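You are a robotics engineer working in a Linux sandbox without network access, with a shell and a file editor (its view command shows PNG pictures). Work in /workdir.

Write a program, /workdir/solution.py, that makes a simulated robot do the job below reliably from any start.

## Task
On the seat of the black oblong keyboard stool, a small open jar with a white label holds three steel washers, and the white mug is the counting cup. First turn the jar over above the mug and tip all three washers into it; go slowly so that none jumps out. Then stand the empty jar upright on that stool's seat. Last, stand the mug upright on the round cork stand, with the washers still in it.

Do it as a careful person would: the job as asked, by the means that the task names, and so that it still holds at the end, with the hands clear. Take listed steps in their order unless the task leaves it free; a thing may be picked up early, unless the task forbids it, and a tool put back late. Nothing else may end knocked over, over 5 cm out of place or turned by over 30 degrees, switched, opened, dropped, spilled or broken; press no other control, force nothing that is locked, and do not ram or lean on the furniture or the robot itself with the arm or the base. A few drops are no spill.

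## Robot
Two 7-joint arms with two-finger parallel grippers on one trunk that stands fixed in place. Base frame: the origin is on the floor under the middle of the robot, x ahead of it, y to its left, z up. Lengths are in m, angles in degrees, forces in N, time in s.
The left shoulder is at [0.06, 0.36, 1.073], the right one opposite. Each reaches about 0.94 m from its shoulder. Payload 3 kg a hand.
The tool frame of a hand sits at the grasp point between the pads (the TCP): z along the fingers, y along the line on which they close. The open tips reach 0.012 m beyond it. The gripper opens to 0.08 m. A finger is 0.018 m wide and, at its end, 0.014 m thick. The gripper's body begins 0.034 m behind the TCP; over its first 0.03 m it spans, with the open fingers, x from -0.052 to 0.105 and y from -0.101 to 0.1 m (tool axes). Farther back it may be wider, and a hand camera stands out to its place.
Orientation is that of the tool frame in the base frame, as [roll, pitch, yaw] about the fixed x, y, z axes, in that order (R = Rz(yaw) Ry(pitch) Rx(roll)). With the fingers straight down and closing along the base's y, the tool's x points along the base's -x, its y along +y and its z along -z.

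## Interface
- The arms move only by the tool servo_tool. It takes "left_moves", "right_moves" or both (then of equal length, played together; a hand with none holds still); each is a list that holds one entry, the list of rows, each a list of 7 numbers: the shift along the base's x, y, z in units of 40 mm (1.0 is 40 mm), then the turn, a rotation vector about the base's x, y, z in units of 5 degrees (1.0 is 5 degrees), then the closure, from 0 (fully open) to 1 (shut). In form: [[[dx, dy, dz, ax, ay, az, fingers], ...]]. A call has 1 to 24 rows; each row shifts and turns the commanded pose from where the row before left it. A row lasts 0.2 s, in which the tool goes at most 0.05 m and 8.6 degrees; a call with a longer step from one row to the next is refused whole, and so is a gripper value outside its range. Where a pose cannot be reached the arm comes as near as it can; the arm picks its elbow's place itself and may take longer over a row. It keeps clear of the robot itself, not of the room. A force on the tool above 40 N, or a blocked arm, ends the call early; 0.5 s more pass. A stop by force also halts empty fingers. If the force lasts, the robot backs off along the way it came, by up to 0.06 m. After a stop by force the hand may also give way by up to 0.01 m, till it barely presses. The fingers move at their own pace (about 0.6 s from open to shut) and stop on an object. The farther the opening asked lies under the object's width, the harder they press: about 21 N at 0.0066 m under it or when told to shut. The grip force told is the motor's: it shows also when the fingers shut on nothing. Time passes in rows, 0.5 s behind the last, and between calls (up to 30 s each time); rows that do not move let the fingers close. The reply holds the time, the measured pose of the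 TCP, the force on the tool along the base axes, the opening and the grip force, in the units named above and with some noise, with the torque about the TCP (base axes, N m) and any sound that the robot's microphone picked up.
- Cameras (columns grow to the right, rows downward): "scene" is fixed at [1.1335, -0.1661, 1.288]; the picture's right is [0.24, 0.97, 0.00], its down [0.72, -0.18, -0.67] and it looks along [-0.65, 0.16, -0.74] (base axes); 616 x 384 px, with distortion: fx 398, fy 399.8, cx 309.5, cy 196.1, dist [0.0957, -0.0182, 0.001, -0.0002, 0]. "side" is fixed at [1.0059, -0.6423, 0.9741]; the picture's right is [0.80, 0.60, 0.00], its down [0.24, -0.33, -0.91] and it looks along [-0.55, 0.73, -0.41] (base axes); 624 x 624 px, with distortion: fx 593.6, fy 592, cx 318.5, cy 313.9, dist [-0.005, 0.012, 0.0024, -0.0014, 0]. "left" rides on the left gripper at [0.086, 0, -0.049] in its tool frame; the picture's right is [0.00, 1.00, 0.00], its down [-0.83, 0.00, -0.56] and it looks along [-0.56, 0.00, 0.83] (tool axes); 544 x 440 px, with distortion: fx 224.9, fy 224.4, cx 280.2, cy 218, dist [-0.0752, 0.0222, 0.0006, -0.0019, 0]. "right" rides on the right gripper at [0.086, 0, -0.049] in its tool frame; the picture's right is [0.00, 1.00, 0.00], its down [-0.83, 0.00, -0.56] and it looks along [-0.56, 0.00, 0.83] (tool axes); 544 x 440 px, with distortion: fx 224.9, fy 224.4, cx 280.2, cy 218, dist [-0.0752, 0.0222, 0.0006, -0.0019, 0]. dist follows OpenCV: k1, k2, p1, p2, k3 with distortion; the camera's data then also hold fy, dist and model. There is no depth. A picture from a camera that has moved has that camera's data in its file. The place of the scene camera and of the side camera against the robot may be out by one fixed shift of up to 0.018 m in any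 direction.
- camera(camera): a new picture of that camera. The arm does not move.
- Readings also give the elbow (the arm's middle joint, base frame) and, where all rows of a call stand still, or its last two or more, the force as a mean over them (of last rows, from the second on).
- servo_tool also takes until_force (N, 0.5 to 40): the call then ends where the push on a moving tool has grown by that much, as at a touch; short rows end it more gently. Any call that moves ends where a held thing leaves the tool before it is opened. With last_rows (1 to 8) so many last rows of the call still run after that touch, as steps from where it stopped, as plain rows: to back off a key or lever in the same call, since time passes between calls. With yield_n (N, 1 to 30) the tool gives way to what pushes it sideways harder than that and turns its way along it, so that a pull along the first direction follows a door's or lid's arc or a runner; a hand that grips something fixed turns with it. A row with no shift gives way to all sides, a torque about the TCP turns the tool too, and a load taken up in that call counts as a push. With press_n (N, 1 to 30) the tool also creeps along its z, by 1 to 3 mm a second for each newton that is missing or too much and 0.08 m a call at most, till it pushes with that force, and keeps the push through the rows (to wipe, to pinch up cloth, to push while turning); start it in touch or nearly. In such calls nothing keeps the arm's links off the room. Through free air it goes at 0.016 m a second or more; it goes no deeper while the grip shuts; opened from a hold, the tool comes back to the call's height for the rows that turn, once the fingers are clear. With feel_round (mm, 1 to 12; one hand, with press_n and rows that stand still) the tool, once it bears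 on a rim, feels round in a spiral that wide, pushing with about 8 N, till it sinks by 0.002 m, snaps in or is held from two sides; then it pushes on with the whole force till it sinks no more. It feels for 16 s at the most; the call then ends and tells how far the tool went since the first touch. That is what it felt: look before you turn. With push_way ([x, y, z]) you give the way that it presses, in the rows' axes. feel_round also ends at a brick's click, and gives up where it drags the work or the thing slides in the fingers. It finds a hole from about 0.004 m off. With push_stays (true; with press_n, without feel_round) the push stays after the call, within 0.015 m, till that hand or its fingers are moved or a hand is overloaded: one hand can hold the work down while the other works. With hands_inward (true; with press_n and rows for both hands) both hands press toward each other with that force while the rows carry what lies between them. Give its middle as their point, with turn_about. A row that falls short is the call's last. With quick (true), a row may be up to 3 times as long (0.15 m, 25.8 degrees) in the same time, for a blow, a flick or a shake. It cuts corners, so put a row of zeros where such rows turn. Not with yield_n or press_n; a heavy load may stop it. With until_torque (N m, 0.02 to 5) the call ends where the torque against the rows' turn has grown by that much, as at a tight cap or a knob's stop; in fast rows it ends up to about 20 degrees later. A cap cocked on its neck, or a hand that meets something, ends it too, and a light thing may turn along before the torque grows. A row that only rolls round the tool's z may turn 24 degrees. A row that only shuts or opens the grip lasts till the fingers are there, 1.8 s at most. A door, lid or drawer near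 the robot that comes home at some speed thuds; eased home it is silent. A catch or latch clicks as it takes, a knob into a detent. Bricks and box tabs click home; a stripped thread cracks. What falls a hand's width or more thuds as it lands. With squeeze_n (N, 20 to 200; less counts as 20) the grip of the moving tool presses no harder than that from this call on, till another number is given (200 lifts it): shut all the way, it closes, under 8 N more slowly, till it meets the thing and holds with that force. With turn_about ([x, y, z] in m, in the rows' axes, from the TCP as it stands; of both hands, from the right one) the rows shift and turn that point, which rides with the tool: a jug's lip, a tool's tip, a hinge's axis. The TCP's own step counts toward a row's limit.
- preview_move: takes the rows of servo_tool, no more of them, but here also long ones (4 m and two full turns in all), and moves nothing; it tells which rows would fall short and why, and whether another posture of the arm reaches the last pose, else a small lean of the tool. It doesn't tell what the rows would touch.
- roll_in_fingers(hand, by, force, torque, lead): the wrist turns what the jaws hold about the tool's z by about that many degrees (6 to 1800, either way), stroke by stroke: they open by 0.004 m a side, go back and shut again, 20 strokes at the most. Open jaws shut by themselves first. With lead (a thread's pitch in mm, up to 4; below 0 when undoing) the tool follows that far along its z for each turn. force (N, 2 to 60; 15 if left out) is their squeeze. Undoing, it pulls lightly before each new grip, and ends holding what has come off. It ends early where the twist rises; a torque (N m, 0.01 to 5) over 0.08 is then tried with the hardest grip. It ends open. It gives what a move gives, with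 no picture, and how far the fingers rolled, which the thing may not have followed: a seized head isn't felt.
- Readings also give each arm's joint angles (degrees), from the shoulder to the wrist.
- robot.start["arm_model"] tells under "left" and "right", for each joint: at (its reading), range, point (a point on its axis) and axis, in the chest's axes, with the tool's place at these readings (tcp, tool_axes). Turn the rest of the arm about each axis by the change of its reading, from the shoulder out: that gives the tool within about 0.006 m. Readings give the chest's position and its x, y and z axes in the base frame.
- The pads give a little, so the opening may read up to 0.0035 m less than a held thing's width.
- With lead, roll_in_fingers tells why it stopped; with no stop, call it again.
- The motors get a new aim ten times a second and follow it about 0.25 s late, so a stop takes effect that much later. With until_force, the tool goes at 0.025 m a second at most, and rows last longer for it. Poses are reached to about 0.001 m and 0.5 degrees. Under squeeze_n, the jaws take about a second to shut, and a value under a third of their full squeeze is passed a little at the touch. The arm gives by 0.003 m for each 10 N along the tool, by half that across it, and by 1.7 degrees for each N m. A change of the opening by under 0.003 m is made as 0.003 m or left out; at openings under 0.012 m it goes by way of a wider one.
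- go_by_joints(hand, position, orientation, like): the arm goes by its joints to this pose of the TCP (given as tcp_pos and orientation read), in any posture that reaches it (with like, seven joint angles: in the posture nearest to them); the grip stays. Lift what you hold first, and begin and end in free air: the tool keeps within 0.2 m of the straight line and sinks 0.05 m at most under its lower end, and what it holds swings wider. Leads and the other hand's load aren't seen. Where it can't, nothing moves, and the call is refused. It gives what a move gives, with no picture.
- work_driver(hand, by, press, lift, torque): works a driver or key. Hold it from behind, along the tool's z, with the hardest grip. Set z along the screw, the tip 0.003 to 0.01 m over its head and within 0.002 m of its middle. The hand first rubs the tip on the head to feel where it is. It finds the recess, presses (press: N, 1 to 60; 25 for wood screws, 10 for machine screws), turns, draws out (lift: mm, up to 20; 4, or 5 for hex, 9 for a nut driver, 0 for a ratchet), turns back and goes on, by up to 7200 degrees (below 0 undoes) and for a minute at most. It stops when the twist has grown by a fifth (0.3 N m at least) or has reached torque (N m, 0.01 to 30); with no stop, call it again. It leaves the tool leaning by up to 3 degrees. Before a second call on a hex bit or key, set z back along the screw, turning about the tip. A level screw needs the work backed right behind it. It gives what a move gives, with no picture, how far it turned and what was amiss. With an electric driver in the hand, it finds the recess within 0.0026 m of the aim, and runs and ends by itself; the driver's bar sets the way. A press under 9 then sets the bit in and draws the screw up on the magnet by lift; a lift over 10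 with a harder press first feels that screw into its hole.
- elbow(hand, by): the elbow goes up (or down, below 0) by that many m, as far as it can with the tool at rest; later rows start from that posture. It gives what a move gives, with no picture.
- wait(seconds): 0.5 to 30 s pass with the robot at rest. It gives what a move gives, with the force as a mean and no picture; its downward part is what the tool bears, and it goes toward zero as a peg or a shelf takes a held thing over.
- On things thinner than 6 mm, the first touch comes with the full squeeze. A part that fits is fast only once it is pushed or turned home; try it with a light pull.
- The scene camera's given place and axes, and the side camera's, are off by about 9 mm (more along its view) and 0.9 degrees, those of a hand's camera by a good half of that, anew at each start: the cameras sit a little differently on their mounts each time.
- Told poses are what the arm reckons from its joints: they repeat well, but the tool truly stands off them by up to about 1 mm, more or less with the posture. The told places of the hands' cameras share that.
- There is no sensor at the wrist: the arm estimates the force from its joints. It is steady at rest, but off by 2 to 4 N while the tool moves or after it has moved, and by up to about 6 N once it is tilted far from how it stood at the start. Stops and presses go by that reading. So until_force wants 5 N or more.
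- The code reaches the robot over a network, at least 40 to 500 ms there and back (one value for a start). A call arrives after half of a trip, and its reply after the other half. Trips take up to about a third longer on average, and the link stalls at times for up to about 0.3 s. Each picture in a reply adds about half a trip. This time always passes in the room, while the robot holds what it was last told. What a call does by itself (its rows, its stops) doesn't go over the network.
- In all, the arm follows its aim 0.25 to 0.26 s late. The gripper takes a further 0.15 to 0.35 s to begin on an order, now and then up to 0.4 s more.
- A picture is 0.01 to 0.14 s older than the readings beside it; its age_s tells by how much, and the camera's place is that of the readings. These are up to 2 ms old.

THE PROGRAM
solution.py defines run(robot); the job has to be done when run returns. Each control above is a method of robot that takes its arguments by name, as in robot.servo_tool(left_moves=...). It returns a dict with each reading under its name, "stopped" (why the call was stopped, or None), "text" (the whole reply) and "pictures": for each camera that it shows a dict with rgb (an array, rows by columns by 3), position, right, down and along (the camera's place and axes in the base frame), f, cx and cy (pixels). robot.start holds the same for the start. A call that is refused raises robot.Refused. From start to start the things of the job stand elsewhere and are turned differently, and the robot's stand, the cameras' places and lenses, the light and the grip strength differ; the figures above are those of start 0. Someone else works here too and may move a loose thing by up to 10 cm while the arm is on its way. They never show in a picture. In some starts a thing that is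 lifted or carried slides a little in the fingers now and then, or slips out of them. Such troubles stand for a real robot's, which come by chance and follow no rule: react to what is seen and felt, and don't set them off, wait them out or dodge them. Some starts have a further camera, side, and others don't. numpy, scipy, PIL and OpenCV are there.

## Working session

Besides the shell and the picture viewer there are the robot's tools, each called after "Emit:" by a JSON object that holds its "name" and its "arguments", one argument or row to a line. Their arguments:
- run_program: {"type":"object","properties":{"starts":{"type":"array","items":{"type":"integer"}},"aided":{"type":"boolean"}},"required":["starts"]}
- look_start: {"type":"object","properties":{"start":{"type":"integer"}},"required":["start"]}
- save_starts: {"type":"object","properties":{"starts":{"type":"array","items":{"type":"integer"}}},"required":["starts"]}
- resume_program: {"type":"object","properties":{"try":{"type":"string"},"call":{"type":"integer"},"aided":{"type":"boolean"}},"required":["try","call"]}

Start 0 reads:
time_s: 0.0
left_tcp_pos: [0.5233, 0.2184, 0.8675]
left_orientation: [-180.0, 0.0, 179.9]
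left_contact_force: [0.0, 0.0, 0.0]
left_wrist_torque: [0.0, 0.0, 0.0]
left_width: 0.08
left_gripper_force: 0.1
left_joint angles: [13.9, 10.2, 2.9, 140.7, -1.0, 29.1, 17.6]
left_elbow: [0.192, 0.3232, 1.3689]
right_tcp_pos: [0.5059, -0.2396, 0.8887]
right_orientation: [-180.0, 0.0, -180.0]
right_contact_force: [0.0, 0.0, 0.0]
right_wrist_torque: [0.0, 0.0, 0.0]
right_width: 0.08
right_gripper_force: 0.0
right_joint angles: [10.9, 4.2, 4.2, 144.8, -0.6, 31.0, 15.5]
right_elbow: [0.162, -0.334, 1.3822]
chest position: [0.0001, -0.0, 1.073]
chest axes: [[1.0, -0.0002, 0.0], [0.0002, 1.0, 0.0], [0.0, 0.0, 1.0]]
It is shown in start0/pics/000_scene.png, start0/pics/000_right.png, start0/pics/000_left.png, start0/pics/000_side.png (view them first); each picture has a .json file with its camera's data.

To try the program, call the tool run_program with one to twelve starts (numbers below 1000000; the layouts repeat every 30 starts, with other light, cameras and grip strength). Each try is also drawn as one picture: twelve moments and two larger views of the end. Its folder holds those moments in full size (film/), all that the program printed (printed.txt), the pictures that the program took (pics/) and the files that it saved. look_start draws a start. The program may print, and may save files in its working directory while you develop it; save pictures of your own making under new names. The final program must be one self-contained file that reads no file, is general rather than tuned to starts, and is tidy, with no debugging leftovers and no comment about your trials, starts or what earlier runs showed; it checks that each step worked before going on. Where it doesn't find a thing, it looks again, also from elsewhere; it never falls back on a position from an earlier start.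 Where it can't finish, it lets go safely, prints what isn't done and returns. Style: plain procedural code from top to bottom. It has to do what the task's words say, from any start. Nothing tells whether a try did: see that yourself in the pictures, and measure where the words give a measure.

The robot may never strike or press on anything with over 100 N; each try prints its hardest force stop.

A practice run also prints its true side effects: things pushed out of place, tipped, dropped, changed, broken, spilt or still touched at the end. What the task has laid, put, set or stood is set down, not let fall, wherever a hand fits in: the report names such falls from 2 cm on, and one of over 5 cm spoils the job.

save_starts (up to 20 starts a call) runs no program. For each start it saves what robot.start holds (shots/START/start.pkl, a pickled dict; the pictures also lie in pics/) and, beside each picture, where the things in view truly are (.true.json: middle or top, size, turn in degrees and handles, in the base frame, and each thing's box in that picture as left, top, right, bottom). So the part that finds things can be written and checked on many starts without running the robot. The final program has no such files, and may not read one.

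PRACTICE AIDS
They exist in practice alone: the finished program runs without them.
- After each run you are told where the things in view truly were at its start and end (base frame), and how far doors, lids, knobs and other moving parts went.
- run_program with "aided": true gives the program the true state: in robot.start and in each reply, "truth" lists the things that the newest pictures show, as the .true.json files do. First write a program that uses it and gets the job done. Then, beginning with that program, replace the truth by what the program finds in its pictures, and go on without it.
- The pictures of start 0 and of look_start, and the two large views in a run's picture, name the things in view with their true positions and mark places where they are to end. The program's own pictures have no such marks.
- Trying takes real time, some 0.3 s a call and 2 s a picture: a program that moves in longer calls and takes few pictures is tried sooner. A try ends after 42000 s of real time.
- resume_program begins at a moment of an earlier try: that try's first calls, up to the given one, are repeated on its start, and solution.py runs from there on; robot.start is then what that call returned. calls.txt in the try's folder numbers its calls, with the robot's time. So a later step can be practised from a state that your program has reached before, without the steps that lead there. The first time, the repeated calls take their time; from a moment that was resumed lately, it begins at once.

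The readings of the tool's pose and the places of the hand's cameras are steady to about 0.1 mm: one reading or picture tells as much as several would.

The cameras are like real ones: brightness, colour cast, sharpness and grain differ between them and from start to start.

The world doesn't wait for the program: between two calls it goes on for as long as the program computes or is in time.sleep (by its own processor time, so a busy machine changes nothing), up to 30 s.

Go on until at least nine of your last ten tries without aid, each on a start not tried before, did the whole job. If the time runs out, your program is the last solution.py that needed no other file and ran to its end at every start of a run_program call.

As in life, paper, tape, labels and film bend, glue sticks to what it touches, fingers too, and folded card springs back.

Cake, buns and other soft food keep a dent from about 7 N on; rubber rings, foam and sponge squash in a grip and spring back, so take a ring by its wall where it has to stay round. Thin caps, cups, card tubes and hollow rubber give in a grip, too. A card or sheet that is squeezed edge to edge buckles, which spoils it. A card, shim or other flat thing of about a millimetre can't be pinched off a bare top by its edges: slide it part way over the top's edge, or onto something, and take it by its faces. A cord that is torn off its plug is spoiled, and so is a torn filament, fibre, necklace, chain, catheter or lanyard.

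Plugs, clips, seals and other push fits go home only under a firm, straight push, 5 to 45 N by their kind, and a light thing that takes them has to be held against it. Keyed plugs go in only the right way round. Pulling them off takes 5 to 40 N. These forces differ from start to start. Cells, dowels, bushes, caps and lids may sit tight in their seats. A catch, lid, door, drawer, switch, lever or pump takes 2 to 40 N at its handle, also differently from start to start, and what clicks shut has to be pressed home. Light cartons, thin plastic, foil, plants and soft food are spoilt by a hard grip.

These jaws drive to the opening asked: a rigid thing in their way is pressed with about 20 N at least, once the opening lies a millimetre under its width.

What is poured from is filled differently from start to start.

```bash
cd /workdir; ls -laR . | head -50; cat start0/pics/*.json; nproc; python3 -c "import cv2, scipy, numpy; print(cv2.__version__, scipy.__version__, numpy.__version__)"; python3 --version
```

```text
.:
total 16
drwxr-xr-x  4 agent agent 4096 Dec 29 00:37 .
drwxr-xr-x 22 root  root  4096 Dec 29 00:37 ..
drwxr-xr-x  2 agent agent 4096 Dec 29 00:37 pics
drwxr-xr-x  3 agent agent 4096 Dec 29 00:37 start0

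./pics:
total 8
drwxr-xr-x 2 agent agent 4096 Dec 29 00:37 .
drwxr-xr-x 4 agent agent 4096 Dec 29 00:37 ..

./start0:
total 12
drwxr-xr-x 3 agent agent 4096 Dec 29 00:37 .
drwxr-xr-x 4 agent agent 4096 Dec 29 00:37 ..
drwxr-xr-x 2 agent agent 4096 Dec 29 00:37 pics

./start0/pics:
total 1576
drwxr-xr-x 2 agent agent   4096 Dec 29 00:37 .
drwxr-xr-x 3 agent agent   4096 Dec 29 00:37 ..
-rw-r--r-- 1 agent agent    274 Jan  1  1970 000_left.json
-rw-r--r-- 1 agent agent 371593 Jan  1  1970 000_left.png
-rw-r--r-- 1 agent agent    274 Jan  1  1970 000_right.json
-rw-r--r-- 1 agent agent 311978 Jan  1  1970 000_right.png
-rw-r--r-- 1 agent agent    274 Jan  1  1970 000_scene.json
-rw-r--r-- 1 agent agent 326349 Jan  1  1970 000_scene.png
-rw-r--r-- 1 agent agent    275 Jan  1  1970 000_side.json
-rw-r--r-- 1 agent agent 572339 Jan  1  1970 000_side.png
{"position": [0.4388, 0.2195, 0.9171], "right": [0.0019, 1.0, 0.0008], "down": [0.8264, -0.002, 0.5632], "along": [0.5632, -0.0004, -0.8264], "f": 224.9, "cx": 280.2, "cy": 218.0, "fy": 224.4, "dist": [-0.0752, 0.0222, 0.0006, -0.0019, 0], "model": "radial", "age_s": 0.041}{"position": [0.4197, -0.2398, 0.9382], "right": [0.0004, 1.0, 0.0011], "down": [0.8265, -0.0009, 0.5629], "along": [0.5629, 0.0008, -0.8265], "f": 224.9, "cx": 280.2, "cy": 218.0, "fy": 224.4, "dist": [-0.0752, 0.0222, 0.0006, -0.0019, 0], "model": "radial", "age_s": 0.03}{"position": [1.1335, -0.1661, 1.288], "right": [0.2404, 0.9707, 0.0], "down": [0.7193, -0.1782, -0.6715], "along": [-0.6518, 0.1615, -0.741], "f": 398.0, "cx": 309.5, "cy": 196.1, "fy": 399.8, "dist": [0.0957, -0.0182, 0.001, -0.0002, 0], "model": "radial", "age_s": 0.064}{"position": [1.0059, -0.6423, 0.9741], "right": [0.8013, 0.5982, 0.0], "down": [0.2443, -0.3273, -0.9128], "along": [-0.5461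, 0.7314, -0.4084], "f": 593.6, "cx": 318.5, "cy": 313.9, "fy": 592.0, "dist": [-0.005, 0.012, 0.0024, -0.0014, 0], "model": "radial", "age_s": 0.107}2
4.12.0 1.16.1 2.3.5
Python 3.13.15
```

View /workdir/start0/pics/000_scene.png

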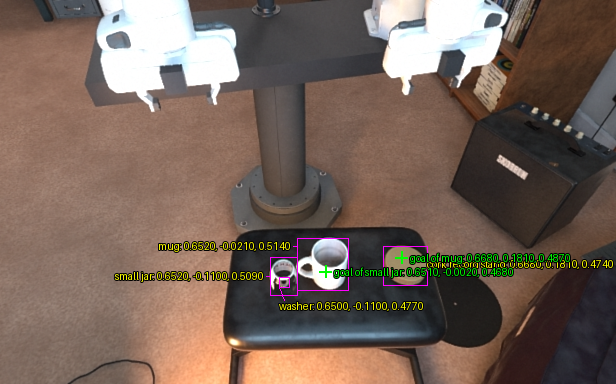

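View /workdir/start0/pics/000_side.png

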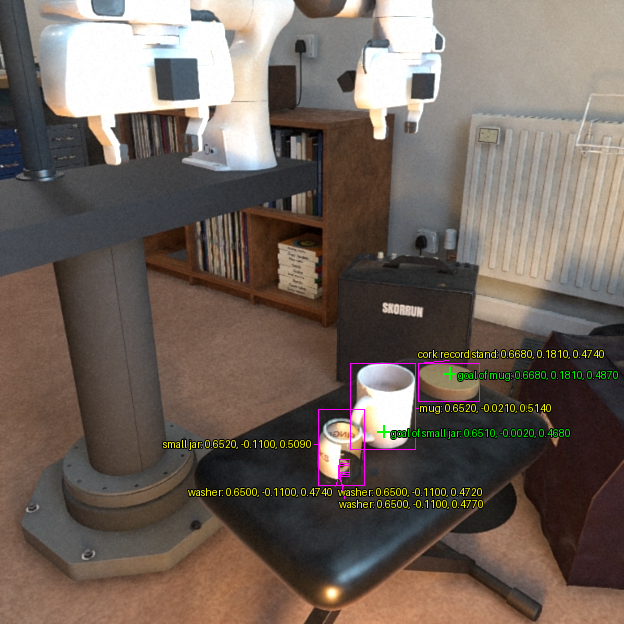

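View /workdir/start0/pics/000_left.png

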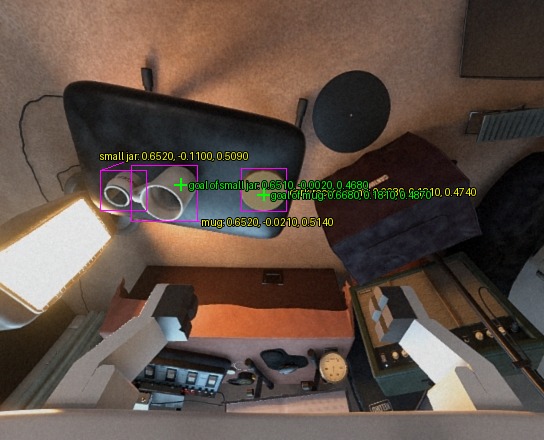

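View /workdir/start0/pics/000_right.png

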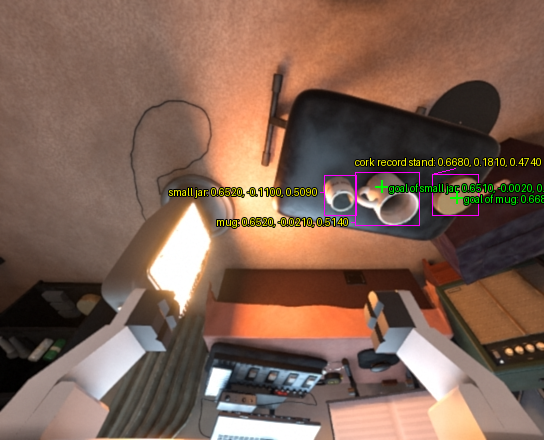

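Emit:
{"name": "save_starts", "arguments": {
  "starts": [0,1,2,3,4,5,6,7,8,9,10,11,12,13,14,15,16,17,18,19]
}}

```text
shots/0: start.pkl, pics/000_scene.true.json, pics/000_right.true.json, pics/000_left.true.json, pics/000_side.true.json
shots/1: start.pkl, pics/000_scene.true.json, pics/000_right.true.json, pics/000_left.true.json, pics/000_side.true.json
shots/2: start.pkl, pics/000_scene.true.json, pics/000_right.true.json, pics/000_left.true.json, pics/000_side.true.json
shots/3: start.pkl, pics/000_scene.true.json, pics/000_right.true.json, pics/000_left.true.json, pics/000_side.true.json
shots/4: start.pkl, pics/000_scene.true.json, pics/000_right.true.json, pics/000_left.true.json, pics/000_side.true.json
shots/5: start.pkl, pics/000_scene.true.json, pics/000_right.true.json, pics/000_left.true.json, pics/000_side.true.json
shots/6: start.pkl, pics/000_scene.true.json, pics/000_right.true.json, pics/000_left.true.json, pics/000_side.true.json
shots/7: start.pkl, pics/000_scene.true.json, pics/000_right.true.json, pics/000_left.true.json, pics/000_side.true.json
shots/8: start.pkl, pics/000_scene.true.json, pics/000_right.true.json, pics/000_left.true.json, pics/000_side.true.json
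shots/9: start.pkl, pics/000_scene.true.json, pics/000_right.true.json, pics/000_left.true.json, pics/000_side.true.json
shots/10: start.pkl, pics/000_scene.true.json, pics/000_right.true.json, pics/000_left.true.json, pics/000_side.true.json
shots/11: start.pkl, pics/000_scene.true.json, pics/000_right.true.json, pics/000_left.true.json, pics/000_side.true.json
shots/12: start.pkl, pics/000_scene.true.json, pics/000_right.true.json, pics/000_left.true.json, pics/000_side.true.json
shots/13: start.pkl, pics/000_scene.true.json, pics/000_right.true.json, pics/000_left.true.json, pics/000_side.true.json
shots/14: start.pkl, pics/000_scene.true.json, pics/000_right.true.json, pics/000_left.true.json, pics/000_side.true.json
shots/15: start.pkl, pics/000_scene.true.json, pics/000_right.true.json, pics/000_left.true.json, pics/000_side.true.json
shots/16: start.pkl, pics/000_scene.true.json, pics/000_right.true.json, pics/000_left.true.json, pics/000_side.true.json
shots/17: start.pkl, pics/000_scene.true.json, pics/000_right.true.json, pics/000_left.true.json, pics/000_side.true.json
shots/18: start.pkl, pics/000_scene.true.json, pics/000_right.true.json, pics/000_left.true.json, pics/000_side.true.json
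shots/19: start.pkl, pics/000_scene.true.json, pics/000_right.true.json, pics/000_left.true.json, pics/000_side.true.json
```

```bash
cd /workdir; ls -R shots/0; cat shots/0/pics/000_scene.true.json; echo; python3 -c "
import pickle
d=pickle.load(open('shots/0/start.pkl','rb'))
for k,v in d.items():
    if k=='pictures':
        for c,p in v.items(): print(c,{a:(b if a!='rgb' else b.shape) for a,b in p.items()})
    else: print(k,repr(v))
"
```

```text
shots/0:
pics
start.pkl

shots/0/pics:
000_left.json
000_left.png
000_left.true.json
000_right.json
000_right.png
000_right.true.json
000_scene.json
000_scene.png
000_scene.true.json
000_side.json
000_side.png
000_side.true.json
{"time_s": 0.0, "things": [{"name": "small jar", "centre": [0.652, -0.11, 0.509], "size": [0.058, 0.058, 0.086], "yaw": -90.0, "tilt": 3, "foot_top_z": [0.465, 0.554], "box": [270, 257, 297, 295]}, {"name": "mug", "centre": [0.652, -0.021, 0.514], "size": [0.116, 0.078, 0.095], "yaw": -92.0, "tilt": 1, "foot_top_z": [0.465, 0.563], "handles": [[0.65, -0.075, 0.521]], "box": [297, 238, 348, 290]}, {"name": "washer", "centre": [0.65, -0.11, 0.472], "size": [0.024, 0.024, 0.003], "yaw": -90.0, "tilt": 3, "foot_top_z": [0.47, 0.474]}, {"name": "washer", "centre": [0.65, -0.11, 0.474], "size": [0.024, 0.024, 0.003], "yaw": -90.0, "tilt": 3, "foot_top_z": [0.472, 0.476]}, {"name": "washer", "centre": [0.65, -0.11, 0.477], "size": [0.024, 0.024, 0.003], "yaw": -90.0, "tilt": 3, "foot_top_z": [0.475, 0.479], "box": [279, 277, 289, 287]}, {"name": "stool seat", "top": [0.651, -0.002, 0.468], "size": [0.4, 0.22], "yaw": -100.0}, {"name": "cork record stand", "centre": [0.668, 0.181, 0.474], "size": [0.1, 0.1, 0.02], "yaw": -89.0, "tilt": 4, "foot_top_z": [0.46, 0.488], "box": [383, 246, 427, 285]}]}
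stopped None
text 'time_s: 0.0\nleft_tcp_pos: [0.5233, 0.2184, 0.8675]\nleft_orientation: [-180.0, 0.0, 179.9]\nleft_contact_force: [0.0, 0.0, 0.0]\nleft_wrist_torque: [0.0, 0.0, 0.0]\nleft_width: 0.08\nleft_gripper_force: 0.1\nleft_joint angles: [13.9, 10.2, 2.9, 140.7, -1.0, 29.1, 17.6]\nleft_elbow: [0.192, 0.3232, 1.3689]\nright_tcp_pos: [0.5059, -0.2396, 0.8887]\nright_orientation: [-180.0, 0.0, -180.0]\nright_contact_force: [0.0, 0.0, 0.0]\nright_wrist_torque: [0.0, 0.0, 0.0]\nright_width: 0.08\nright_gripper_force: 0.0\nright_joint angles: [10.9, 4.2, 4.2, 144.8, -0.6, 31.0, 15.5]\nright_elbow: [0.162, -0.334, 1.3822]\nchest position: [0.0001, -0.0, 1.073]\nchest axes: [[1.0, -0.0002, 0.0], [0.0002, 1.0, 0.0], [0.0, 0.0, 1.0]]'
time_s 0.0
left_tcp_pos [0.5233, 0.2184, 0.8675]
left_orientation [-180.0, 0.0, 179.9]
left_contact_force [0.0, 0.0, 0.0]
left_wrist_torque [0.0, 0.0, 0.0]
left_width 0.08
left_gripper_force 0.1
left_joint angles [13.9, 10.2, 2.9, 140.7, -1.0, 29.1, 17.6]
left_elbow [0.192, 0.3232, 1.3689]
right_tcp_pos [0.5059, -0.2396, 0.8887]
right_orientation [-180.0, 0.0, -180.0]
right_contact_force [0.0, 0.0, 0.0]
right_wrist_torque [0.0, 0.0, 0.0]
right_width 0.08
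right_gripper_force 0.0
right_joint angles [10.9, 4.2, 4.2, 144.8, -0.6, 31.0, 15.5]
right_elbow [0.162, -0.334, 1.3822]
chest position [0.0001, -0.0, 1.073]
chest axes [[1.0, -0.0002, 0.0], [0.0002, 1.0, 0.0], [0.0, 0.0, 1.0]]
scene {'position': array([ 1.1335, -0.1661,  1.288 ]), 'right': array([0.2404, 0.9707, 0.    ]), 'down': array([ 0.7193, -0.1782, -0.6715]), 'along': array([-0.6518,  0.1615, -0.741 ]), 'f': 398.0, 'cx': 309.5, 'cy': 196.1, 'fy': 399.8, 'dist': array([ 0.0957, -0.0182,  0.001 , -0.0002,  0.    ]), 'model': 'radial', 'age_s': 0.064, 'rgb': (384, 616, 3)}
right {'position': array([ 0.4197, -0.2398,  0.9382]), 'right': array([4.0e-04, 1.0e+00, 1.1e-03]), 'down': array([ 0.8265, -0.0009,  0.5629]), 'along': array([ 5.629e-01,  8.000e-04, -8.265e-01]), 'f': 224.9, 'cx': 280.2, 'cy': 218.0, 'fy': 224.4, 'dist': array([-0.0752,  0.0222,  0.0006, -0.0019,  0.    ]), 'model': 'radial', 'age_s': 0.03, 'rgb': (440, 544, 3)}
left {'position': array([0.4388, 0.2195, 0.9171]), 'right': array([1.9e-03, 1.0e+00, 8.0e-04]), 'down': array([ 0.8264, -0.002 ,  0.5632]), 'along': array([ 5.632e-01, -4.000e-04, -8.264e-01]), 'f': 224.9, 'cx': 280.2, 'cy': 218.0, 'fy': 224.4, 'dist': array([-0.0752,  0.0222,  0.0006, -0.0019,  0.    ]), 'model': 'radial', 'age_s': 0.041, 'rgb': (440, 544, 3)}
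side {'position': array([ 1.0059, -0.6423,  0.9741]), 'right': array([0.8013, 0.5982, 0.    ]), 'down': array([ 0.2443, -0.3273, -0.9128]), 'along': array([-0.5461,  0.7314, -0.4084]), 'f': 593.6, 'cx': 318.5, 'cy': 313.9, 'fy': 592.0, 'dist': array([-0.005 ,  0.012 ,  0.0024, -0.0014,  0.    ]), 'model': 'radial', 'age_s': 0.107, 'rgb': (624, 624, 3)}
arm_model {'left': {'at': [13.93, 10.18, 2.92, 140.66, -1.02, 29.12, 17.6], 'range': [[-164.0, 164.0], [-99.0, 99.0], [-164.0, 164.0], [6.0, 174.0], [-164.0, 164.0], [-33.0, 179.0], [-209.0, 119.0]], 'point': [[0.06, 0.36, 0.0], [0.06, 0.36, 0.0], [0.1142, 0.3466, 0.311], [0.1919, 0.323, 0.2965], [0.4393, 0.2455, 0.0014], [0.4393, 0.2455, 0.0014], [0.5232, 0.2186, -0.1055]], 'axis': [[0.0, 0.0, -1.0], [0.2407, 0.9706, 0.0], [-0.1715, 0.0425, -0.9843], [0.2891, 0.9572, -0.009], [-0.4644, 0.1485, 0.8731], [0.304, 0.9527, -0.0003], [-0.0008, 0.0006, 1.0]], 'slides': [False, False, False, False, False, False, False], 'tcp': [0.5233, 0.2186, -0.2055], 'tool_axes': [[-1.0, 0.0018, -0.0008], [0.0018, 1.0, -0.0006], [0.0008, -0.0006, -1.0]]}, 'right': {'at': [10.87, 4.16, 4.18, 144.81, -0.6, 31.02, 15.55], 'range': [[-164.0, 164.0], [-99.0, 99.0], [-164.0, 164.0], [6.0, 174.0], [-164.0, 164.0], [-33.0, 179.0], [-209.0, 119.0]], 'point': [[0.06, -0.36, 0.0], [0.06, -0.36, 0.0], [0.0825, -0.3557, 0.3152], [0.162, -0.3343, 0.3092], [0.4211, -0.2631, 0.0227], [0.4211, -0.2631, 0.0227], [0.5059, -0.2395, -0.0842]], 'axis': [[0.0, 0.0, 1.0], [-0.1886, 0.9821, 0.0], [0.0713, 0.0137, 0.9974], [-0.2594, 0.9658, 0.0053], [0.4969, 0.1381, -0.8568], [-0.268, 0.9634, -0.0001], [0.0004, 0.0, -1.0]], 'slides': [False, False, False, False, False, False, False], 'tcp': [0.506, -0.2395, -0.1842], 'tool_axes': [[-1.0, 0.0001, -0.0004], [0.0001, 1.0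, 0.0], [0.0004, 0.0, -1.0]]}}
```

```bash
cd /workdir; cat > summ.py <<'E'
import pickle,json,sys,os,numpy as np
for s in sorted(map(int,os.listdir('shots'))):
    d=pickle.load(open(f'shots/{s}/start.pkl','rb'))
    T={}
    for c in d['pictures']:
        for t in json.load(open(f'shots/{s}/pics/000_{c}.true.json'))['things']:
            T.setdefault(t['name'],t)
    print('==',s,list(d['pictures']),d['left_tcp_pos'],d['right_tcp_pos'],d['chest position'],'scene',d['pictures']['scene']['position'], {c:p['rgb'].shape[:2]+(p['f'],) for c,p in d['pictures'].items()})
    for n,t in T.items():
        print('   ',n,{k:v for k,v in t.items() if k not in('name','box')})
E
python3 summ.py
```

```text
== 0 ['scene', 'right', 'left', 'side'] [0.5233, 0.2184, 0.8675] [0.5059, -0.2396, 0.8887] [0.0001, -0.0, 1.073] scene [ 1.1335 -0.1661  1.288 ] {'scene': (384, 616, 398.0), 'right': (440, 544, 224.9), 'left': (440, 544, 224.9), 'side': (624, 624, 593.6)}
    small jar {'centre': [0.652, -0.11, 0.509], 'size': [0.058, 0.058, 0.086], 'yaw': -90.0, 'tilt': 3, 'foot_top_z': [0.465, 0.554]}
    mug {'centre': [0.652, -0.021, 0.514], 'size': [0.116, 0.078, 0.095], 'yaw': -92.0, 'tilt': 1, 'foot_top_z': [0.465, 0.563], 'handles': [[0.65, -0.075, 0.521]]}
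    washer {'centre': [0.65, -0.11, 0.472], 'size': [0.024, 0.024, 0.003], 'yaw': -90.0, 'tilt': 3, 'foot_top_z': [0.47, 0.474]}
    stool seat {'top': [0.651, -0.002, 0.468], 'size': [0.4, 0.22], 'yaw': -100.0}
    cork record stand {'centre': [0.668, 0.181, 0.474], 'size': [0.1, 0.1, 0.02], 'yaw': -89.0, 'tilt': 4, 'foot_top_z': [0.46, 0.488]}
== 1 ['scene', 'right', 'left', 'side'] [0.5564, 0.1109, 0.848] [0.5132, -0.3333, 0.8932] [0.0, 0.0, 1.0729] scene [ 1.221  -0.8239  1.3608] {'scene': (384, 616, 509.3), 'right': (440, 544, 224.9), 'left': (440, 544, 224.9), 'side': (624, 624, 834.1)}
    small jar {'centre': [0.652, -0.21, 0.509], 'size': [0.058, 0.058, 0.086], 'yaw': -90.0, 'tilt': 3, 'foot_top_z': [0.465, 0.554]}
    mug {'centre': [0.652, -0.121, 0.514], 'size': [0.116, 0.078, 0.095], 'yaw': -92.0, 'tilt': 1, 'foot_top_z': [0.465, 0.563], 'handles': [[0.65, -0.175, 0.521]]}
    washer {'centre': [0.65, -0.21, 0.472], 'size': [0.024, 0.024, 0.003], 'yaw': -90.0, 'tilt': 3, 'foot_top_z': [0.47, 0.474]}
    stool seat {'top': [0.651, -0.102, 0.468], 'size': [0.4, 0.22], 'yaw': -100.0}
    cork record stand {'centre': [0.668, 0.084, 0.474], 'size': [0.1, 0.1, 0.02], 'yaw': -88.0, 'tilt': 4, 'foot_top_z': [0.46, 0.488]}
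== 2 ['scene', 'right', 'left', 'side'] [0.5966, 0.1984, 0.8851] [0.5666, -0.2537, 0.9354] [0.0001, -0.0001, 1.0729] scene [1.2861 0.2884 0.9993] {'scene': (384, 616, 455.6), 'right': (440, 544, 224.9), 'left': (440, 544, 224.9), 'side': (624, 624, 596.7)}
    small jar {'centre': [0.652, -0.16, 0.509], 'size': [0.058, 0.058, 0.086], 'yaw': -90.0, 'tilt': 3, 'foot_top_z': [0.465, 0.554]}
    mug {'centre': [0.652, -0.071, 0.514], 'size': [0.116, 0.078, 0.095], 'yaw': -92.0, 'tilt': 1, 'foot_top_z': [0.465, 0.563], 'handles': [[0.65, -0.125, 0.521]]}
    washer {'centre': [0.65, -0.16, 0.472], 'size': [0.024, 0.024, 0.003], 'yaw': -90.0, 'tilt': 3, 'foot_top_z': [0.47, 0.474]}
    stool seat {'top': [0.651, -0.052, 0.468], 'size': [0.4, 0.22], 'yaw': -100.0}
    cork record stand {'centre': [0.667, 0.133, 0.474], 'size': [0.1, 0.1, 0.02], 'yaw': -92.0, 'tilt': 4, 'foot_top_z': [0.46, 0.488]}
== 3 ['scene', 'right', 'left', 'side'] [0.621, 0.316, 0.9335] [0.4962, -0.1698, 0.9266] [0.0001, -0.0, 1.0729] scene [0.0726 0.8802 1.3746] {'scene': (384, 616, 509.3), 'right': (440, 544, 224.9), 'left': (440, 544, 224.9), 'side': (624, 624, 761.5)}
    small jar {'centre': [0.652, -0.11, 0.509], 'size': [0.058, 0.058, 0.086], 'yaw': -90.0, 'tilt': 3, 'foot_top_z': [0.465, 0.554]}
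    mug {'centre': [0.652, -0.021, 0.514], 'size': [0.116, 0.078, 0.095], 'yaw': -92.0, 'tilt': 1, 'foot_top_z': [0.465, 0.563], 'handles': [[0.65, -0.075, 0.521]]}
    stool seat {'top': [0.651, -0.002, 0.468], 'size': [0.4, 0.22], 'yaw': -100.0}
    cork record stand {'centre': [0.668, 0.186, 0.474], 'size': [0.1, 0.1, 0.02], 'yaw': -92.0, 'tilt': 4, 'foot_top_z': [0.46, 0.488]}
== 4 ['scene', 'right', 'left', 'side'] [0.6298, 0.2303, 0.8829] [0.5755, -0.3047, 0.8704] [-0.0003, 0.0, 1.073] scene [0.1912 0.5225 1.1766] {'scene': (384, 616, 438.1), 'right': (440, 544, 224.9), 'left': (440, 544, 224.9), 'side': (624, 624, 738.6)}
    small jar {'centre': [0.652, -0.21, 0.509], 'size': [0.058, 0.058, 0.086], 'yaw': -90.0, 'tilt': 3, 'foot_top_z': [0.465, 0.554]}
    mug {'centre': [0.652, -0.121, 0.514], 'size': [0.116, 0.078, 0.095], 'yaw': -92.0, 'tilt': 1, 'foot_top_z': [0.465, 0.563], 'handles': [[0.65, -0.175, 0.521]]}
    stool seat {'top': [0.651, -0.102, 0.468], 'size': [0.4, 0.22], 'yaw': -100.0}
    cork record stand {'centre': [0.667, 0.088, 0.474], 'size': [0.1, 0.1, 0.02], 'yaw': -89.0, 'tilt': 4, 'foot_top_z': [0.46, 0.488]}
== 5 ['scene', 'right', 'left', 'side'] [0.6075, 0.1728, 0.9141] [0.5687, -0.2629, 0.9085] [0.0001, 0.0, 1.0731] scene [ 1.1062 -0.3104  1.2829] {'scene': (384, 616, 381.0), 'right': (440, 544, 224.9), 'left': (440, 544, 224.9), 'side': (624, 624, 749.6)}
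    small jar {'centre': [0.652, -0.16, 0.509], 'size': [0.058, 0.058, 0.086], 'yaw': -90.0, 'tilt': 3, 'foot_top_z': [0.465, 0.554]}
    mug {'centre': [0.652, -0.071, 0.514], 'size': [0.116, 0.078, 0.095], 'yaw': -92.0, 'tilt': 1, 'foot_top_z': [0.465, 0.563], 'handles': [[0.65, -0.125, 0.521]]}
    washer {'centre': [0.65, -0.16, 0.472], 'size': [0.024, 0.024, 0.003], 'yaw': -90.0, 'tilt': 3, 'foot_top_z': [0.47, 0.474]}
    stool seat {'top': [0.651, -0.052, 0.468], 'size': [0.4, 0.22], 'yaw': -100.0}
    cork record stand {'centre': [0.667, 0.135, 0.474], 'size': [0.1, 0.1, 0.02], 'yaw': -92.0, 'tilt': 4, 'foot_top_z': [0.46, 0.488]}
== 6 ['scene', 'right', 'left', 'side'] [0.5436, 0.2106, 0.9296] [0.506, -0.1625, 0.9491] [0.0001, 0.0001, 1.073] scene [0.0997 0.816  1.3865] {'scene': (384, 616, 509.3), 'right': (440, 544, 224.9), 'left': (440, 544, 224.9), 'side': (624, 624, 594.9)}
    small jar {'centre': [0.652, -0.11, 0.509], 'size': [0.058, 0.058, 0.086], 'yaw': -90.0, 'tilt': 3, 'foot_top_z': [0.465, 0.554]}
    mug {'centre': [0.652, -0.021, 0.514], 'size': [0.116, 0.078, 0.095], 'yaw': -92.0, 'tilt': 1, 'foot_top_z': [0.465, 0.563], 'handles': [[0.65, -0.075, 0.521]]}
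    washer {'centre': [0.65, -0.11, 0.472], 'size': [0.024, 0.024, 0.003], 'yaw': -90.0, 'tilt': 3, 'foot_top_z': [0.47, 0.474]}
    stool seat {'top': [0.651, -0.002, 0.468], 'size': [0.4, 0.22], 'yaw': -100.0}
    cork record stand {'centre': [0.667, 0.19, 0.473], 'size': [0.1, 0.1, 0.02], 'yaw': -90.0, 'tilt': 4, 'foot_top_z': [0.459, 0.487]}
== 7 ['scene', 'right', 'left', 'side'] [0.5137, 0.1412, 0.8543] [0.5076, -0.2959, 0.9525] [0.0002, -0.0, 1.073] scene [ 1.46   -0.372   1.4372] {'scene': (384, 616, 509.3), 'right': (440, 544, 224.9), 'left': (440, 544, 224.9), 'side': (624, 624, 593.0)}
    small jar {'centre': [0.652, -0.21, 0.509], 'size': [0.058, 0.058, 0.086], 'yaw': -90.0, 'tilt': 3, 'foot_top_z': [0.465, 0.554]}
    mug {'centre': [0.652, -0.121, 0.514], 'size': [0.116, 0.078, 0.095], 'yaw': -92.0, 'tilt': 1, 'foot_top_z': [0.465, 0.563], 'handles': [[0.65, -0.175, 0.521]]}
    washer {'centre': [0.65, -0.21, 0.472], 'size': [0.024, 0.024, 0.003], 'yaw': -90.0, 'tilt': 3, 'foot_top_z': [0.47, 0.474]}
    stool seat {'top': [0.651, -0.102, 0.468], 'size': [0.4, 0.22], 'yaw': -100.0}
    cork record stand {'centre': [0.668, 0.086, 0.474], 'size': [0.1, 0.1, 0.02], 'yaw': -90.0, 'tilt': 4, 'foot_top_z': [0.46, 0.488]}
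== 8 ['scene', 'right', 'left', 'side'] [0.5393, 0.1619, 0.9116] [0.5455, -0.2445, 0.9038] [-0.0001, 0.0001, 1.0731] scene [0.2778 0.5487 1.169 ] {'scene': (384, 616, 424.6), 'right': (440, 544, 224.9), 'left': (440, 544, 224.9), 'side': (624, 624, 756.8)}
    small jar {'centre': [0.652, -0.16, 0.509], 'size': [0.058, 0.058, 0.086], 'yaw': -90.0, 'tilt': 3, 'foot_top_z': [0.465, 0.554]}
    mug {'centre': [0.652, -0.071, 0.514], 'size': [0.116, 0.078, 0.095], 'yaw': -92.0, 'tilt': 1, 'foot_top_z': [0.465, 0.563], 'handles': [[0.65, -0.125, 0.521]]}
    washer {'centre': [0.65, -0.16, 0.472], 'size': [0.024, 0.024, 0.003], 'yaw': -90.0, 'tilt': 3, 'foot_top_z': [0.47, 0.474]}
    stool seat {'top': [0.651, -0.052, 0.468], 'size': [0.4, 0.22], 'yaw': -100.0}
    cork record stand {'centre': [0.667, 0.136, 0.474], 'size': [0.1, 0.1, 0.02], 'yaw': -88.0, 'tilt': 4, 'foot_top_z': [0.46, 0.488]}
== 9 ['scene', 'right', 'left', 'side'] [0.526, 0.1914, 0.9039] [0.553, -0.2572, 0.9037] [0.0, -0.0001, 1.0731] scene [ 0.8655 -0.6535  1.1035] {'scene': (384, 616, 376.1), 'right': (440, 544, 224.9), 'left': (440, 544, 224.9), 'side': (624, 624, 834.1)}
    small jar {'centre': [0.652, -0.11, 0.509], 'size': [0.058, 0.058, 0.086], 'yaw': -90.0, 'tilt': 3, 'foot_top_z': [0.465, 0.554]}
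    mug {'centre': [0.652, -0.021, 0.514], 'size': [0.116, 0.078, 0.095], 'yaw': -92.0, 'tilt': 1, 'foot_top_z': [0.465, 0.563], 'handles': [[0.65, -0.075, 0.521]]}
    washer {'centre': [0.65, -0.11, 0.472], 'size': [0.024, 0.024, 0.003], 'yaw': -90.0, 'tilt': 3, 'foot_top_z': [0.47, 0.474]}
    stool seat {'top': [0.651, -0.002, 0.468], 'size': [0.4, 0.22], 'yaw': -100.0}
    cork record stand {'centre': [0.667, 0.183, 0.474], 'size': [0.1, 0.1, 0.02], 'yaw': -91.0, 'tilt': 4, 'foot_top_z': [0.46, 0.488]}
== 10 ['scene', 'right', 'left', 'side'] [0.6111, 0.1793, 0.936] [0.5919, -0.2949, 0.8936] [-0.0, -0.0, 1.0729] scene [ 0.1347 -0.5917  1.1453] {'scene': (384, 616, 492.2), 'right': (440, 544, 224.9), 'left': (440, 544, 224.9), 'side': (624, 624, 687.8)}
    small jar {'centre': [0.652, -0.21, 0.509], 'size': [0.058, 0.058, 0.086], 'yaw': -90.0, 'tilt': 3, 'foot_top_z': [0.465, 0.554]}
    mug {'centre': [0.652, -0.121, 0.514], 'size': [0.116, 0.078, 0.095], 'yaw': -92.0, 'tilt': 1, 'foot_top_z': [0.465, 0.563], 'handles': [[0.65, -0.175, 0.521]]}
    washer {'centre': [0.65, -0.21, 0.472], 'size': [0.024, 0.024, 0.003], 'yaw': -90.0, 'tilt': 3, 'foot_top_z': [0.47, 0.474]}
    stool seat {'top': [0.651, -0.102, 0.468], 'size': [0.4, 0.22], 'yaw': -100.0}
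    cork record stand {'centre': [0.667, 0.087, 0.474], 'size': [0.1, 0.1, 0.02], 'yaw': -93.0, 'tilt': 4, 'foot_top_z': [0.459, 0.488]}
== 11 ['scene', 'right', 'left', 'side'] [0.5078, 0.1813, 0.8724] [0.5151, -0.2513, 0.8694] [0.0001, -0.0002, 1.073] scene [ 1.2006 -0.227   1.2213] {'scene': (384, 616, 395.5), 'right': (440, 544, 224.9), 'left': (440, 544, 224.9), 'side': (624, 624, 610.4)}
    small jar {'centre': [0.652, -0.16, 0.509], 'size': [0.058, 0.058, 0.086], 'yaw': -90.0, 'tilt': 3, 'foot_top_z': [0.465, 0.554]}
    mug {'centre': [0.652, -0.071, 0.514], 'size': [0.116, 0.078, 0.095], 'yaw': -92.0, 'tilt': 1, 'foot_top_z': [0.465, 0.563], 'handles': [[0.65, -0.125, 0.521]]}
    washer {'centre': [0.65, -0.16, 0.477], 'size': [0.024, 0.024, 0.003], 'yaw': -90.0, 'tilt': 3, 'foot_top_z': [0.475, 0.479]}
    stool seat {'top': [0.651, -0.052, 0.468], 'size': [0.4, 0.22], 'yaw': -100.0}
    vinyl record {'centre': [0.666, 0.176, 0.48], 'size': [0.3, 0.3, 0.002], 'yaw': -66.0, 'tilt': 7, 'foot_top_z': [0.456, 0.505]}
== 12 ['scene', 'right', 'left', 'side'] [0.6299, 0.2801, 0.8933] [0.5092, -0.2687, 0.8894] [-0.0, -0.0001, 1.073] scene [ 0.7487 -0.6685  1.1314] {'scene': (384, 616, 387.5), 'right': (440, 544, 224.9), 'left': (440, 544, 224.9), 'side': (624, 624, 691.7)}
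    small jar {'centre': [0.652, -0.11, 0.509], 'size': [0.058, 0.058, 0.086], 'yaw': -90.0, 'tilt': 3, 'foot_top_z': [0.465, 0.554]}
    mug {'centre': [0.652, -0.021, 0.514], 'size': [0.116, 0.078, 0.095], 'yaw': -92.0, 'tilt': 1, 'foot_top_z': [0.465, 0.563], 'handles': [[0.65, -0.075, 0.521]]}
    washer {'centre': [0.65, -0.11, 0.472], 'size': [0.024, 0.024, 0.003], 'yaw': -90.0, 'tilt': 3, 'foot_top_z': [0.47, 0.474]}
    stool seat {'top': [0.651, -0.002, 0.468], 'size': [0.4, 0.22], 'yaw': -100.0}
    cork record stand {'centre': [0.667, 0.183, 0.474], 'size': [0.1, 0.1, 0.02], 'yaw': -90.0, 'tilt': 4, 'foot_top_z': [0.46, 0.488]}
== 13 ['scene', 'right', 'left', 'side'] [0.6749, 0.154, 0.9332] [0.5075, -0.3163, 0.9192] [0.0001, 0.0, 1.0732] scene [ 1.0462 -0.5715  1.1857] {'scene': (384, 616, 364.7), 'right': (440, 544, 224.9), 'left': (440, 544, 224.9), 'side': (624, 624, 748.8)}
    small jar {'centre': [0.652, -0.21, 0.509], 'size': [0.058, 0.058, 0.086], 'yaw': -90.0, 'tilt': 3, 'foot_top_z': [0.465, 0.554]}
    mug {'centre': [0.652, -0.121, 0.514], 'size': [0.116, 0.078, 0.095], 'yaw': -92.0, 'tilt': 1, 'foot_top_z': [0.465, 0.563], 'handles': [[0.65, -0.175, 0.521]]}
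    washer {'centre': [0.65, -0.21, 0.472], 'size': [0.024, 0.024, 0.003], 'yaw': -90.0, 'tilt': 3, 'foot_top_z': [0.47, 0.474]}
    stool seat {'top': [0.651, -0.102, 0.468], 'size': [0.4, 0.22], 'yaw': -100.0}
    cork record stand {'centre': [0.667, 0.083, 0.474], 'size': [0.1, 0.1, 0.02], 'yaw': -90.0, 'tilt': 4, 'foot_top_z': [0.46, 0.488]}
== 14 ['scene', 'right', 'left', 'side'] [0.5106, 0.2293, 0.9127] [0.5469, -0.2895, 0.901] [0.0, 0.0001, 1.073] scene [ 0.9042 -0.4623  1.3342] {'scene': (384, 616, 346.0), 'right': (440, 544, 224.9), 'left': (440, 544, 224.9), 'side': (624, 624, 777.8)}
    small jar {'centre': [0.652, -0.16, 0.509], 'size': [0.058, 0.058, 0.086], 'yaw': -90.0, 'tilt': 3, 'foot_top_z': [0.465, 0.554]}
    mug {'centre': [0.652, -0.071, 0.514], 'size': [0.116, 0.078, 0.095], 'yaw': -92.0, 'tilt': 1, 'foot_top_z': [0.465, 0.563], 'handles': [[0.65, -0.125, 0.521]]}
    washer {'centre': [0.65, -0.16, 0.477], 'size': [0.024, 0.024, 0.003], 'yaw': -90.0, 'tilt': 3, 'foot_top_z': [0.475, 0.479]}
    stool seat {'top': [0.651, -0.052, 0.468], 'size': [0.4, 0.22], 'yaw': -100.0}
    cork record stand {'centre': [0.668, 0.138, 0.474], 'size': [0.1, 0.1, 0.02], 'yaw': -89.0, 'tilt': 4, 'foot_top_z': [0.46, 0.488]}
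== 15 ['scene', 'right', 'left', 'side'] [0.5151, 0.253, 0.9262] [0.5817, -0.2634, 0.9258] [-0.0, 0.0001, 1.0728] scene [1.2001 0.0648 1.2369] {'scene': (384, 616, 439.9), 'right': (440, 544, 224.9), 'left': (440, 544, 224.9), 'side': (624, 624, 599.5)}
    small jar {'centre': [0.652, -0.11, 0.509], 'size': [0.058, 0.058, 0.086], 'yaw': -90.0, 'tilt': 3, 'foot_top_z': [0.465, 0.554]}
    mug {'centre': [0.652, -0.021, 0.514], 'size': [0.116, 0.078, 0.095], 'yaw': -92.0, 'tilt': 1, 'foot_top_z': [0.465, 0.563], 'handles': [[0.65, -0.075, 0.521]]}
    washer {'centre': [0.65, -0.11, 0.472], 'size': [0.024, 0.024, 0.003], 'yaw': -90.0, 'tilt': 3, 'foot_top_z': [0.47, 0.474]}
    cork record stand {'centre': [0.668, 0.182, 0.474], 'size': [0.1, 0.1, 0.02], 'yaw': -89.0, 'tilt': 4, 'foot_top_z': [0.46, 0.488]}
== 16 ['scene', 'right', 'left', 'side'] [0.5111, 0.1364, 0.9474] [0.4966, -0.3033, 0.8441] [-0.0001, 0.0, 1.0728] scene [ 1.008  -0.6711  1.1004] {'scene': (384, 616, 344.3), 'right': (440, 544, 224.9), 'left': (440, 544, 224.9), 'side': (624, 624, 834.1)}
    small jar {'centre': [0.652, -0.21, 0.509], 'size': [0.058, 0.058, 0.086], 'yaw': -90.0, 'tilt': 3, 'foot_top_z': [0.465, 0.554]}
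    mug {'centre': [0.652, -0.121, 0.514], 'size': [0.116, 0.078, 0.095], 'yaw': -92.0, 'tilt': 1, 'foot_top_z': [0.465, 0.563], 'handles': [[0.65, -0.175, 0.521]]}
    washer {'centre': [0.65, -0.21, 0.472], 'size': [0.024, 0.024, 0.003], 'yaw': -90.0, 'tilt': 3, 'foot_top_z': [0.47, 0.474]}
    stool seat {'top': [0.651, -0.102, 0.468], 'size': [0.4, 0.22], 'yaw': -100.0}
    cork record stand {'centre': [0.667, 0.084, 0.474], 'size': [0.1, 0.1, 0.02], 'yaw': -90.0, 'tilt': 4, 'foot_top_z': [0.46, 0.488]}
== 17 ['scene', 'right', 'left', 'side'] [0.6283, 0.2299, 0.9512] [0.5207, -0.218, 0.875] [-0.0002, -0.0, 1.073] scene [0.3189 0.5003 1.2876] {'scene': (384, 616, 441.0), 'right': (440, 544, 224.9), 'left': (440, 544, 224.9), 'side': (624, 624, 706.8)}
    small jar {'centre': [0.652, -0.16, 0.509], 'size': [0.058, 0.058, 0.086], 'yaw': -90.0, 'tilt': 3, 'foot_top_z': [0.465, 0.554]}
    mug {'centre': [0.652, -0.071, 0.514], 'size': [0.116, 0.078, 0.095], 'yaw': -92.0, 'tilt': 1, 'foot_top_z': [0.465, 0.563], 'handles': [[0.65, -0.125, 0.521]]}
    washer {'centre': [0.65, -0.16, 0.472], 'size': [0.024, 0.024, 0.003], 'yaw': -90.0, 'tilt': 3, 'foot_top_z': [0.47, 0.474]}
    stool seat {'top': [0.651, -0.052, 0.468], 'size': [0.4, 0.22], 'yaw': -100.0}
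    cork record stand {'centre': [0.668, 0.132, 0.474], 'size': [0.1, 0.1, 0.02], 'yaw': -89.0, 'tilt': 4, 'foot_top_z': [0.46, 0.488]}
== 18 ['scene', 'right', 'left', 'side'] [0.6403, 0.276, 0.931] [0.4726, -0.3003, 0.8852] [-0.0001, 0.0001, 1.0731] scene [ 1.1859 -0.1423  1.28  ] {'scene': (384, 616, 407.6), 'right': (440, 544, 224.9), 'left': (440, 544, 224.9), 'side': (624, 624, 627.3)}
    small jar {'centre': [0.652, -0.16, 0.509], 'size': [0.058, 0.058, 0.086], 'yaw': -90.0, 'tilt': 3, 'foot_top_z': [0.465, 0.554]}
    mug {'centre': [0.652, -0.071, 0.514], 'size': [0.116, 0.078, 0.095], 'yaw': -92.0, 'tilt': 1, 'foot_top_z': [0.465, 0.563], 'handles': [[0.65, -0.125, 0.521]]}
    washer {'centre': [0.65, -0.16, 0.477], 'size': [0.024, 0.024, 0.003], 'yaw': -90.0, 'tilt': 3, 'foot_top_z': [0.475, 0.479]}
    cork record stand {'centre': [0.667, 0.137, 0.474], 'size': [0.1, 0.1, 0.02], 'yaw': -93.0, 'tilt': 4, 'foot_top_z': [0.459, 0.488]}
== 19 ['scene', 'right', 'left', 'side'] [0.6511, 0.1798, 0.9076] [0.624, -0.2689, 0.9294] [0.0002, 0.0, 1.073] scene [0.2105 0.5013 1.1712] {'scene': (384, 616, 401.8), 'right': (440, 544, 224.9), 'left': (440, 544, 224.9), 'side': (624, 624, 595.5)}
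    small jar {'centre': [0.652, -0.16, 0.509], 'size': [0.058, 0.058, 0.086], 'yaw': -90.0, 'tilt': 3, 'foot_top_z': [0.465, 0.554]}
    mug {'centre': [0.652, -0.071, 0.514], 'size': [0.116, 0.078, 0.095], 'yaw': -92.0, 'tilt': 1, 'foot_top_z': [0.465, 0.563], 'handles': [[0.65, -0.125, 0.521]]}
    washer {'centre': [0.65, -0.16, 0.472], 'size': [0.024, 0.024, 0.003], 'yaw': -90.0, 'tilt': 3, 'foot_top_z': [0.47, 0.474]}
    stool seat {'top': [0.651, -0.052, 0.468], 'size': [0.4, 0.22], 'yaw': -100.0}
    cork record stand {'centre': [0.667, 0.134, 0.474], 'size': [0.1, 0.1, 0.02], 'yaw': -91.0, 'tilt': 4, 'foot_top_z': [0.46, 0.488]}
```

```bash
cd /workdir; mkdir -p v; cat > mont.py <<'E'
import pickle,sys,numpy as np,cv2
def mont(ims,cols,w=None):
    H=max(i.shape[0] for i in ims);W=max(i.shape[1] for i in ims)
    rows=(len(ims)+cols-1)//cols
    M=np.zeros((rows*H,cols*W,3),np.uint8)
    for k,i in enumerate(ims):
        M[k//cols*H:k//cols*H+i.shape[0],k%cols*W:k%cols*W+i.shape[1]]=i
    return M
if __name__=='__main__':
    cam=sys.argv[1]; a,b=int(sys.argv[2]),int(sys.argv[3])
    ims=[]
    for s in range(a,b):
        d=pickle.load(open(f'shots/{s}/start.pkl','rb'))
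        if cam in d['pictures']:
            im=d['pictures'][cam]['rgb'][...,::-1].copy()
            cv2.putText(im,str(s),(5,25),0,0.9,(0,255,0),2); ims.append(im)
    cv2.imwrite('v/m.png',mont(ims,3))
E
python3 mont.py scene 0 12
```

```text
(no output)
```

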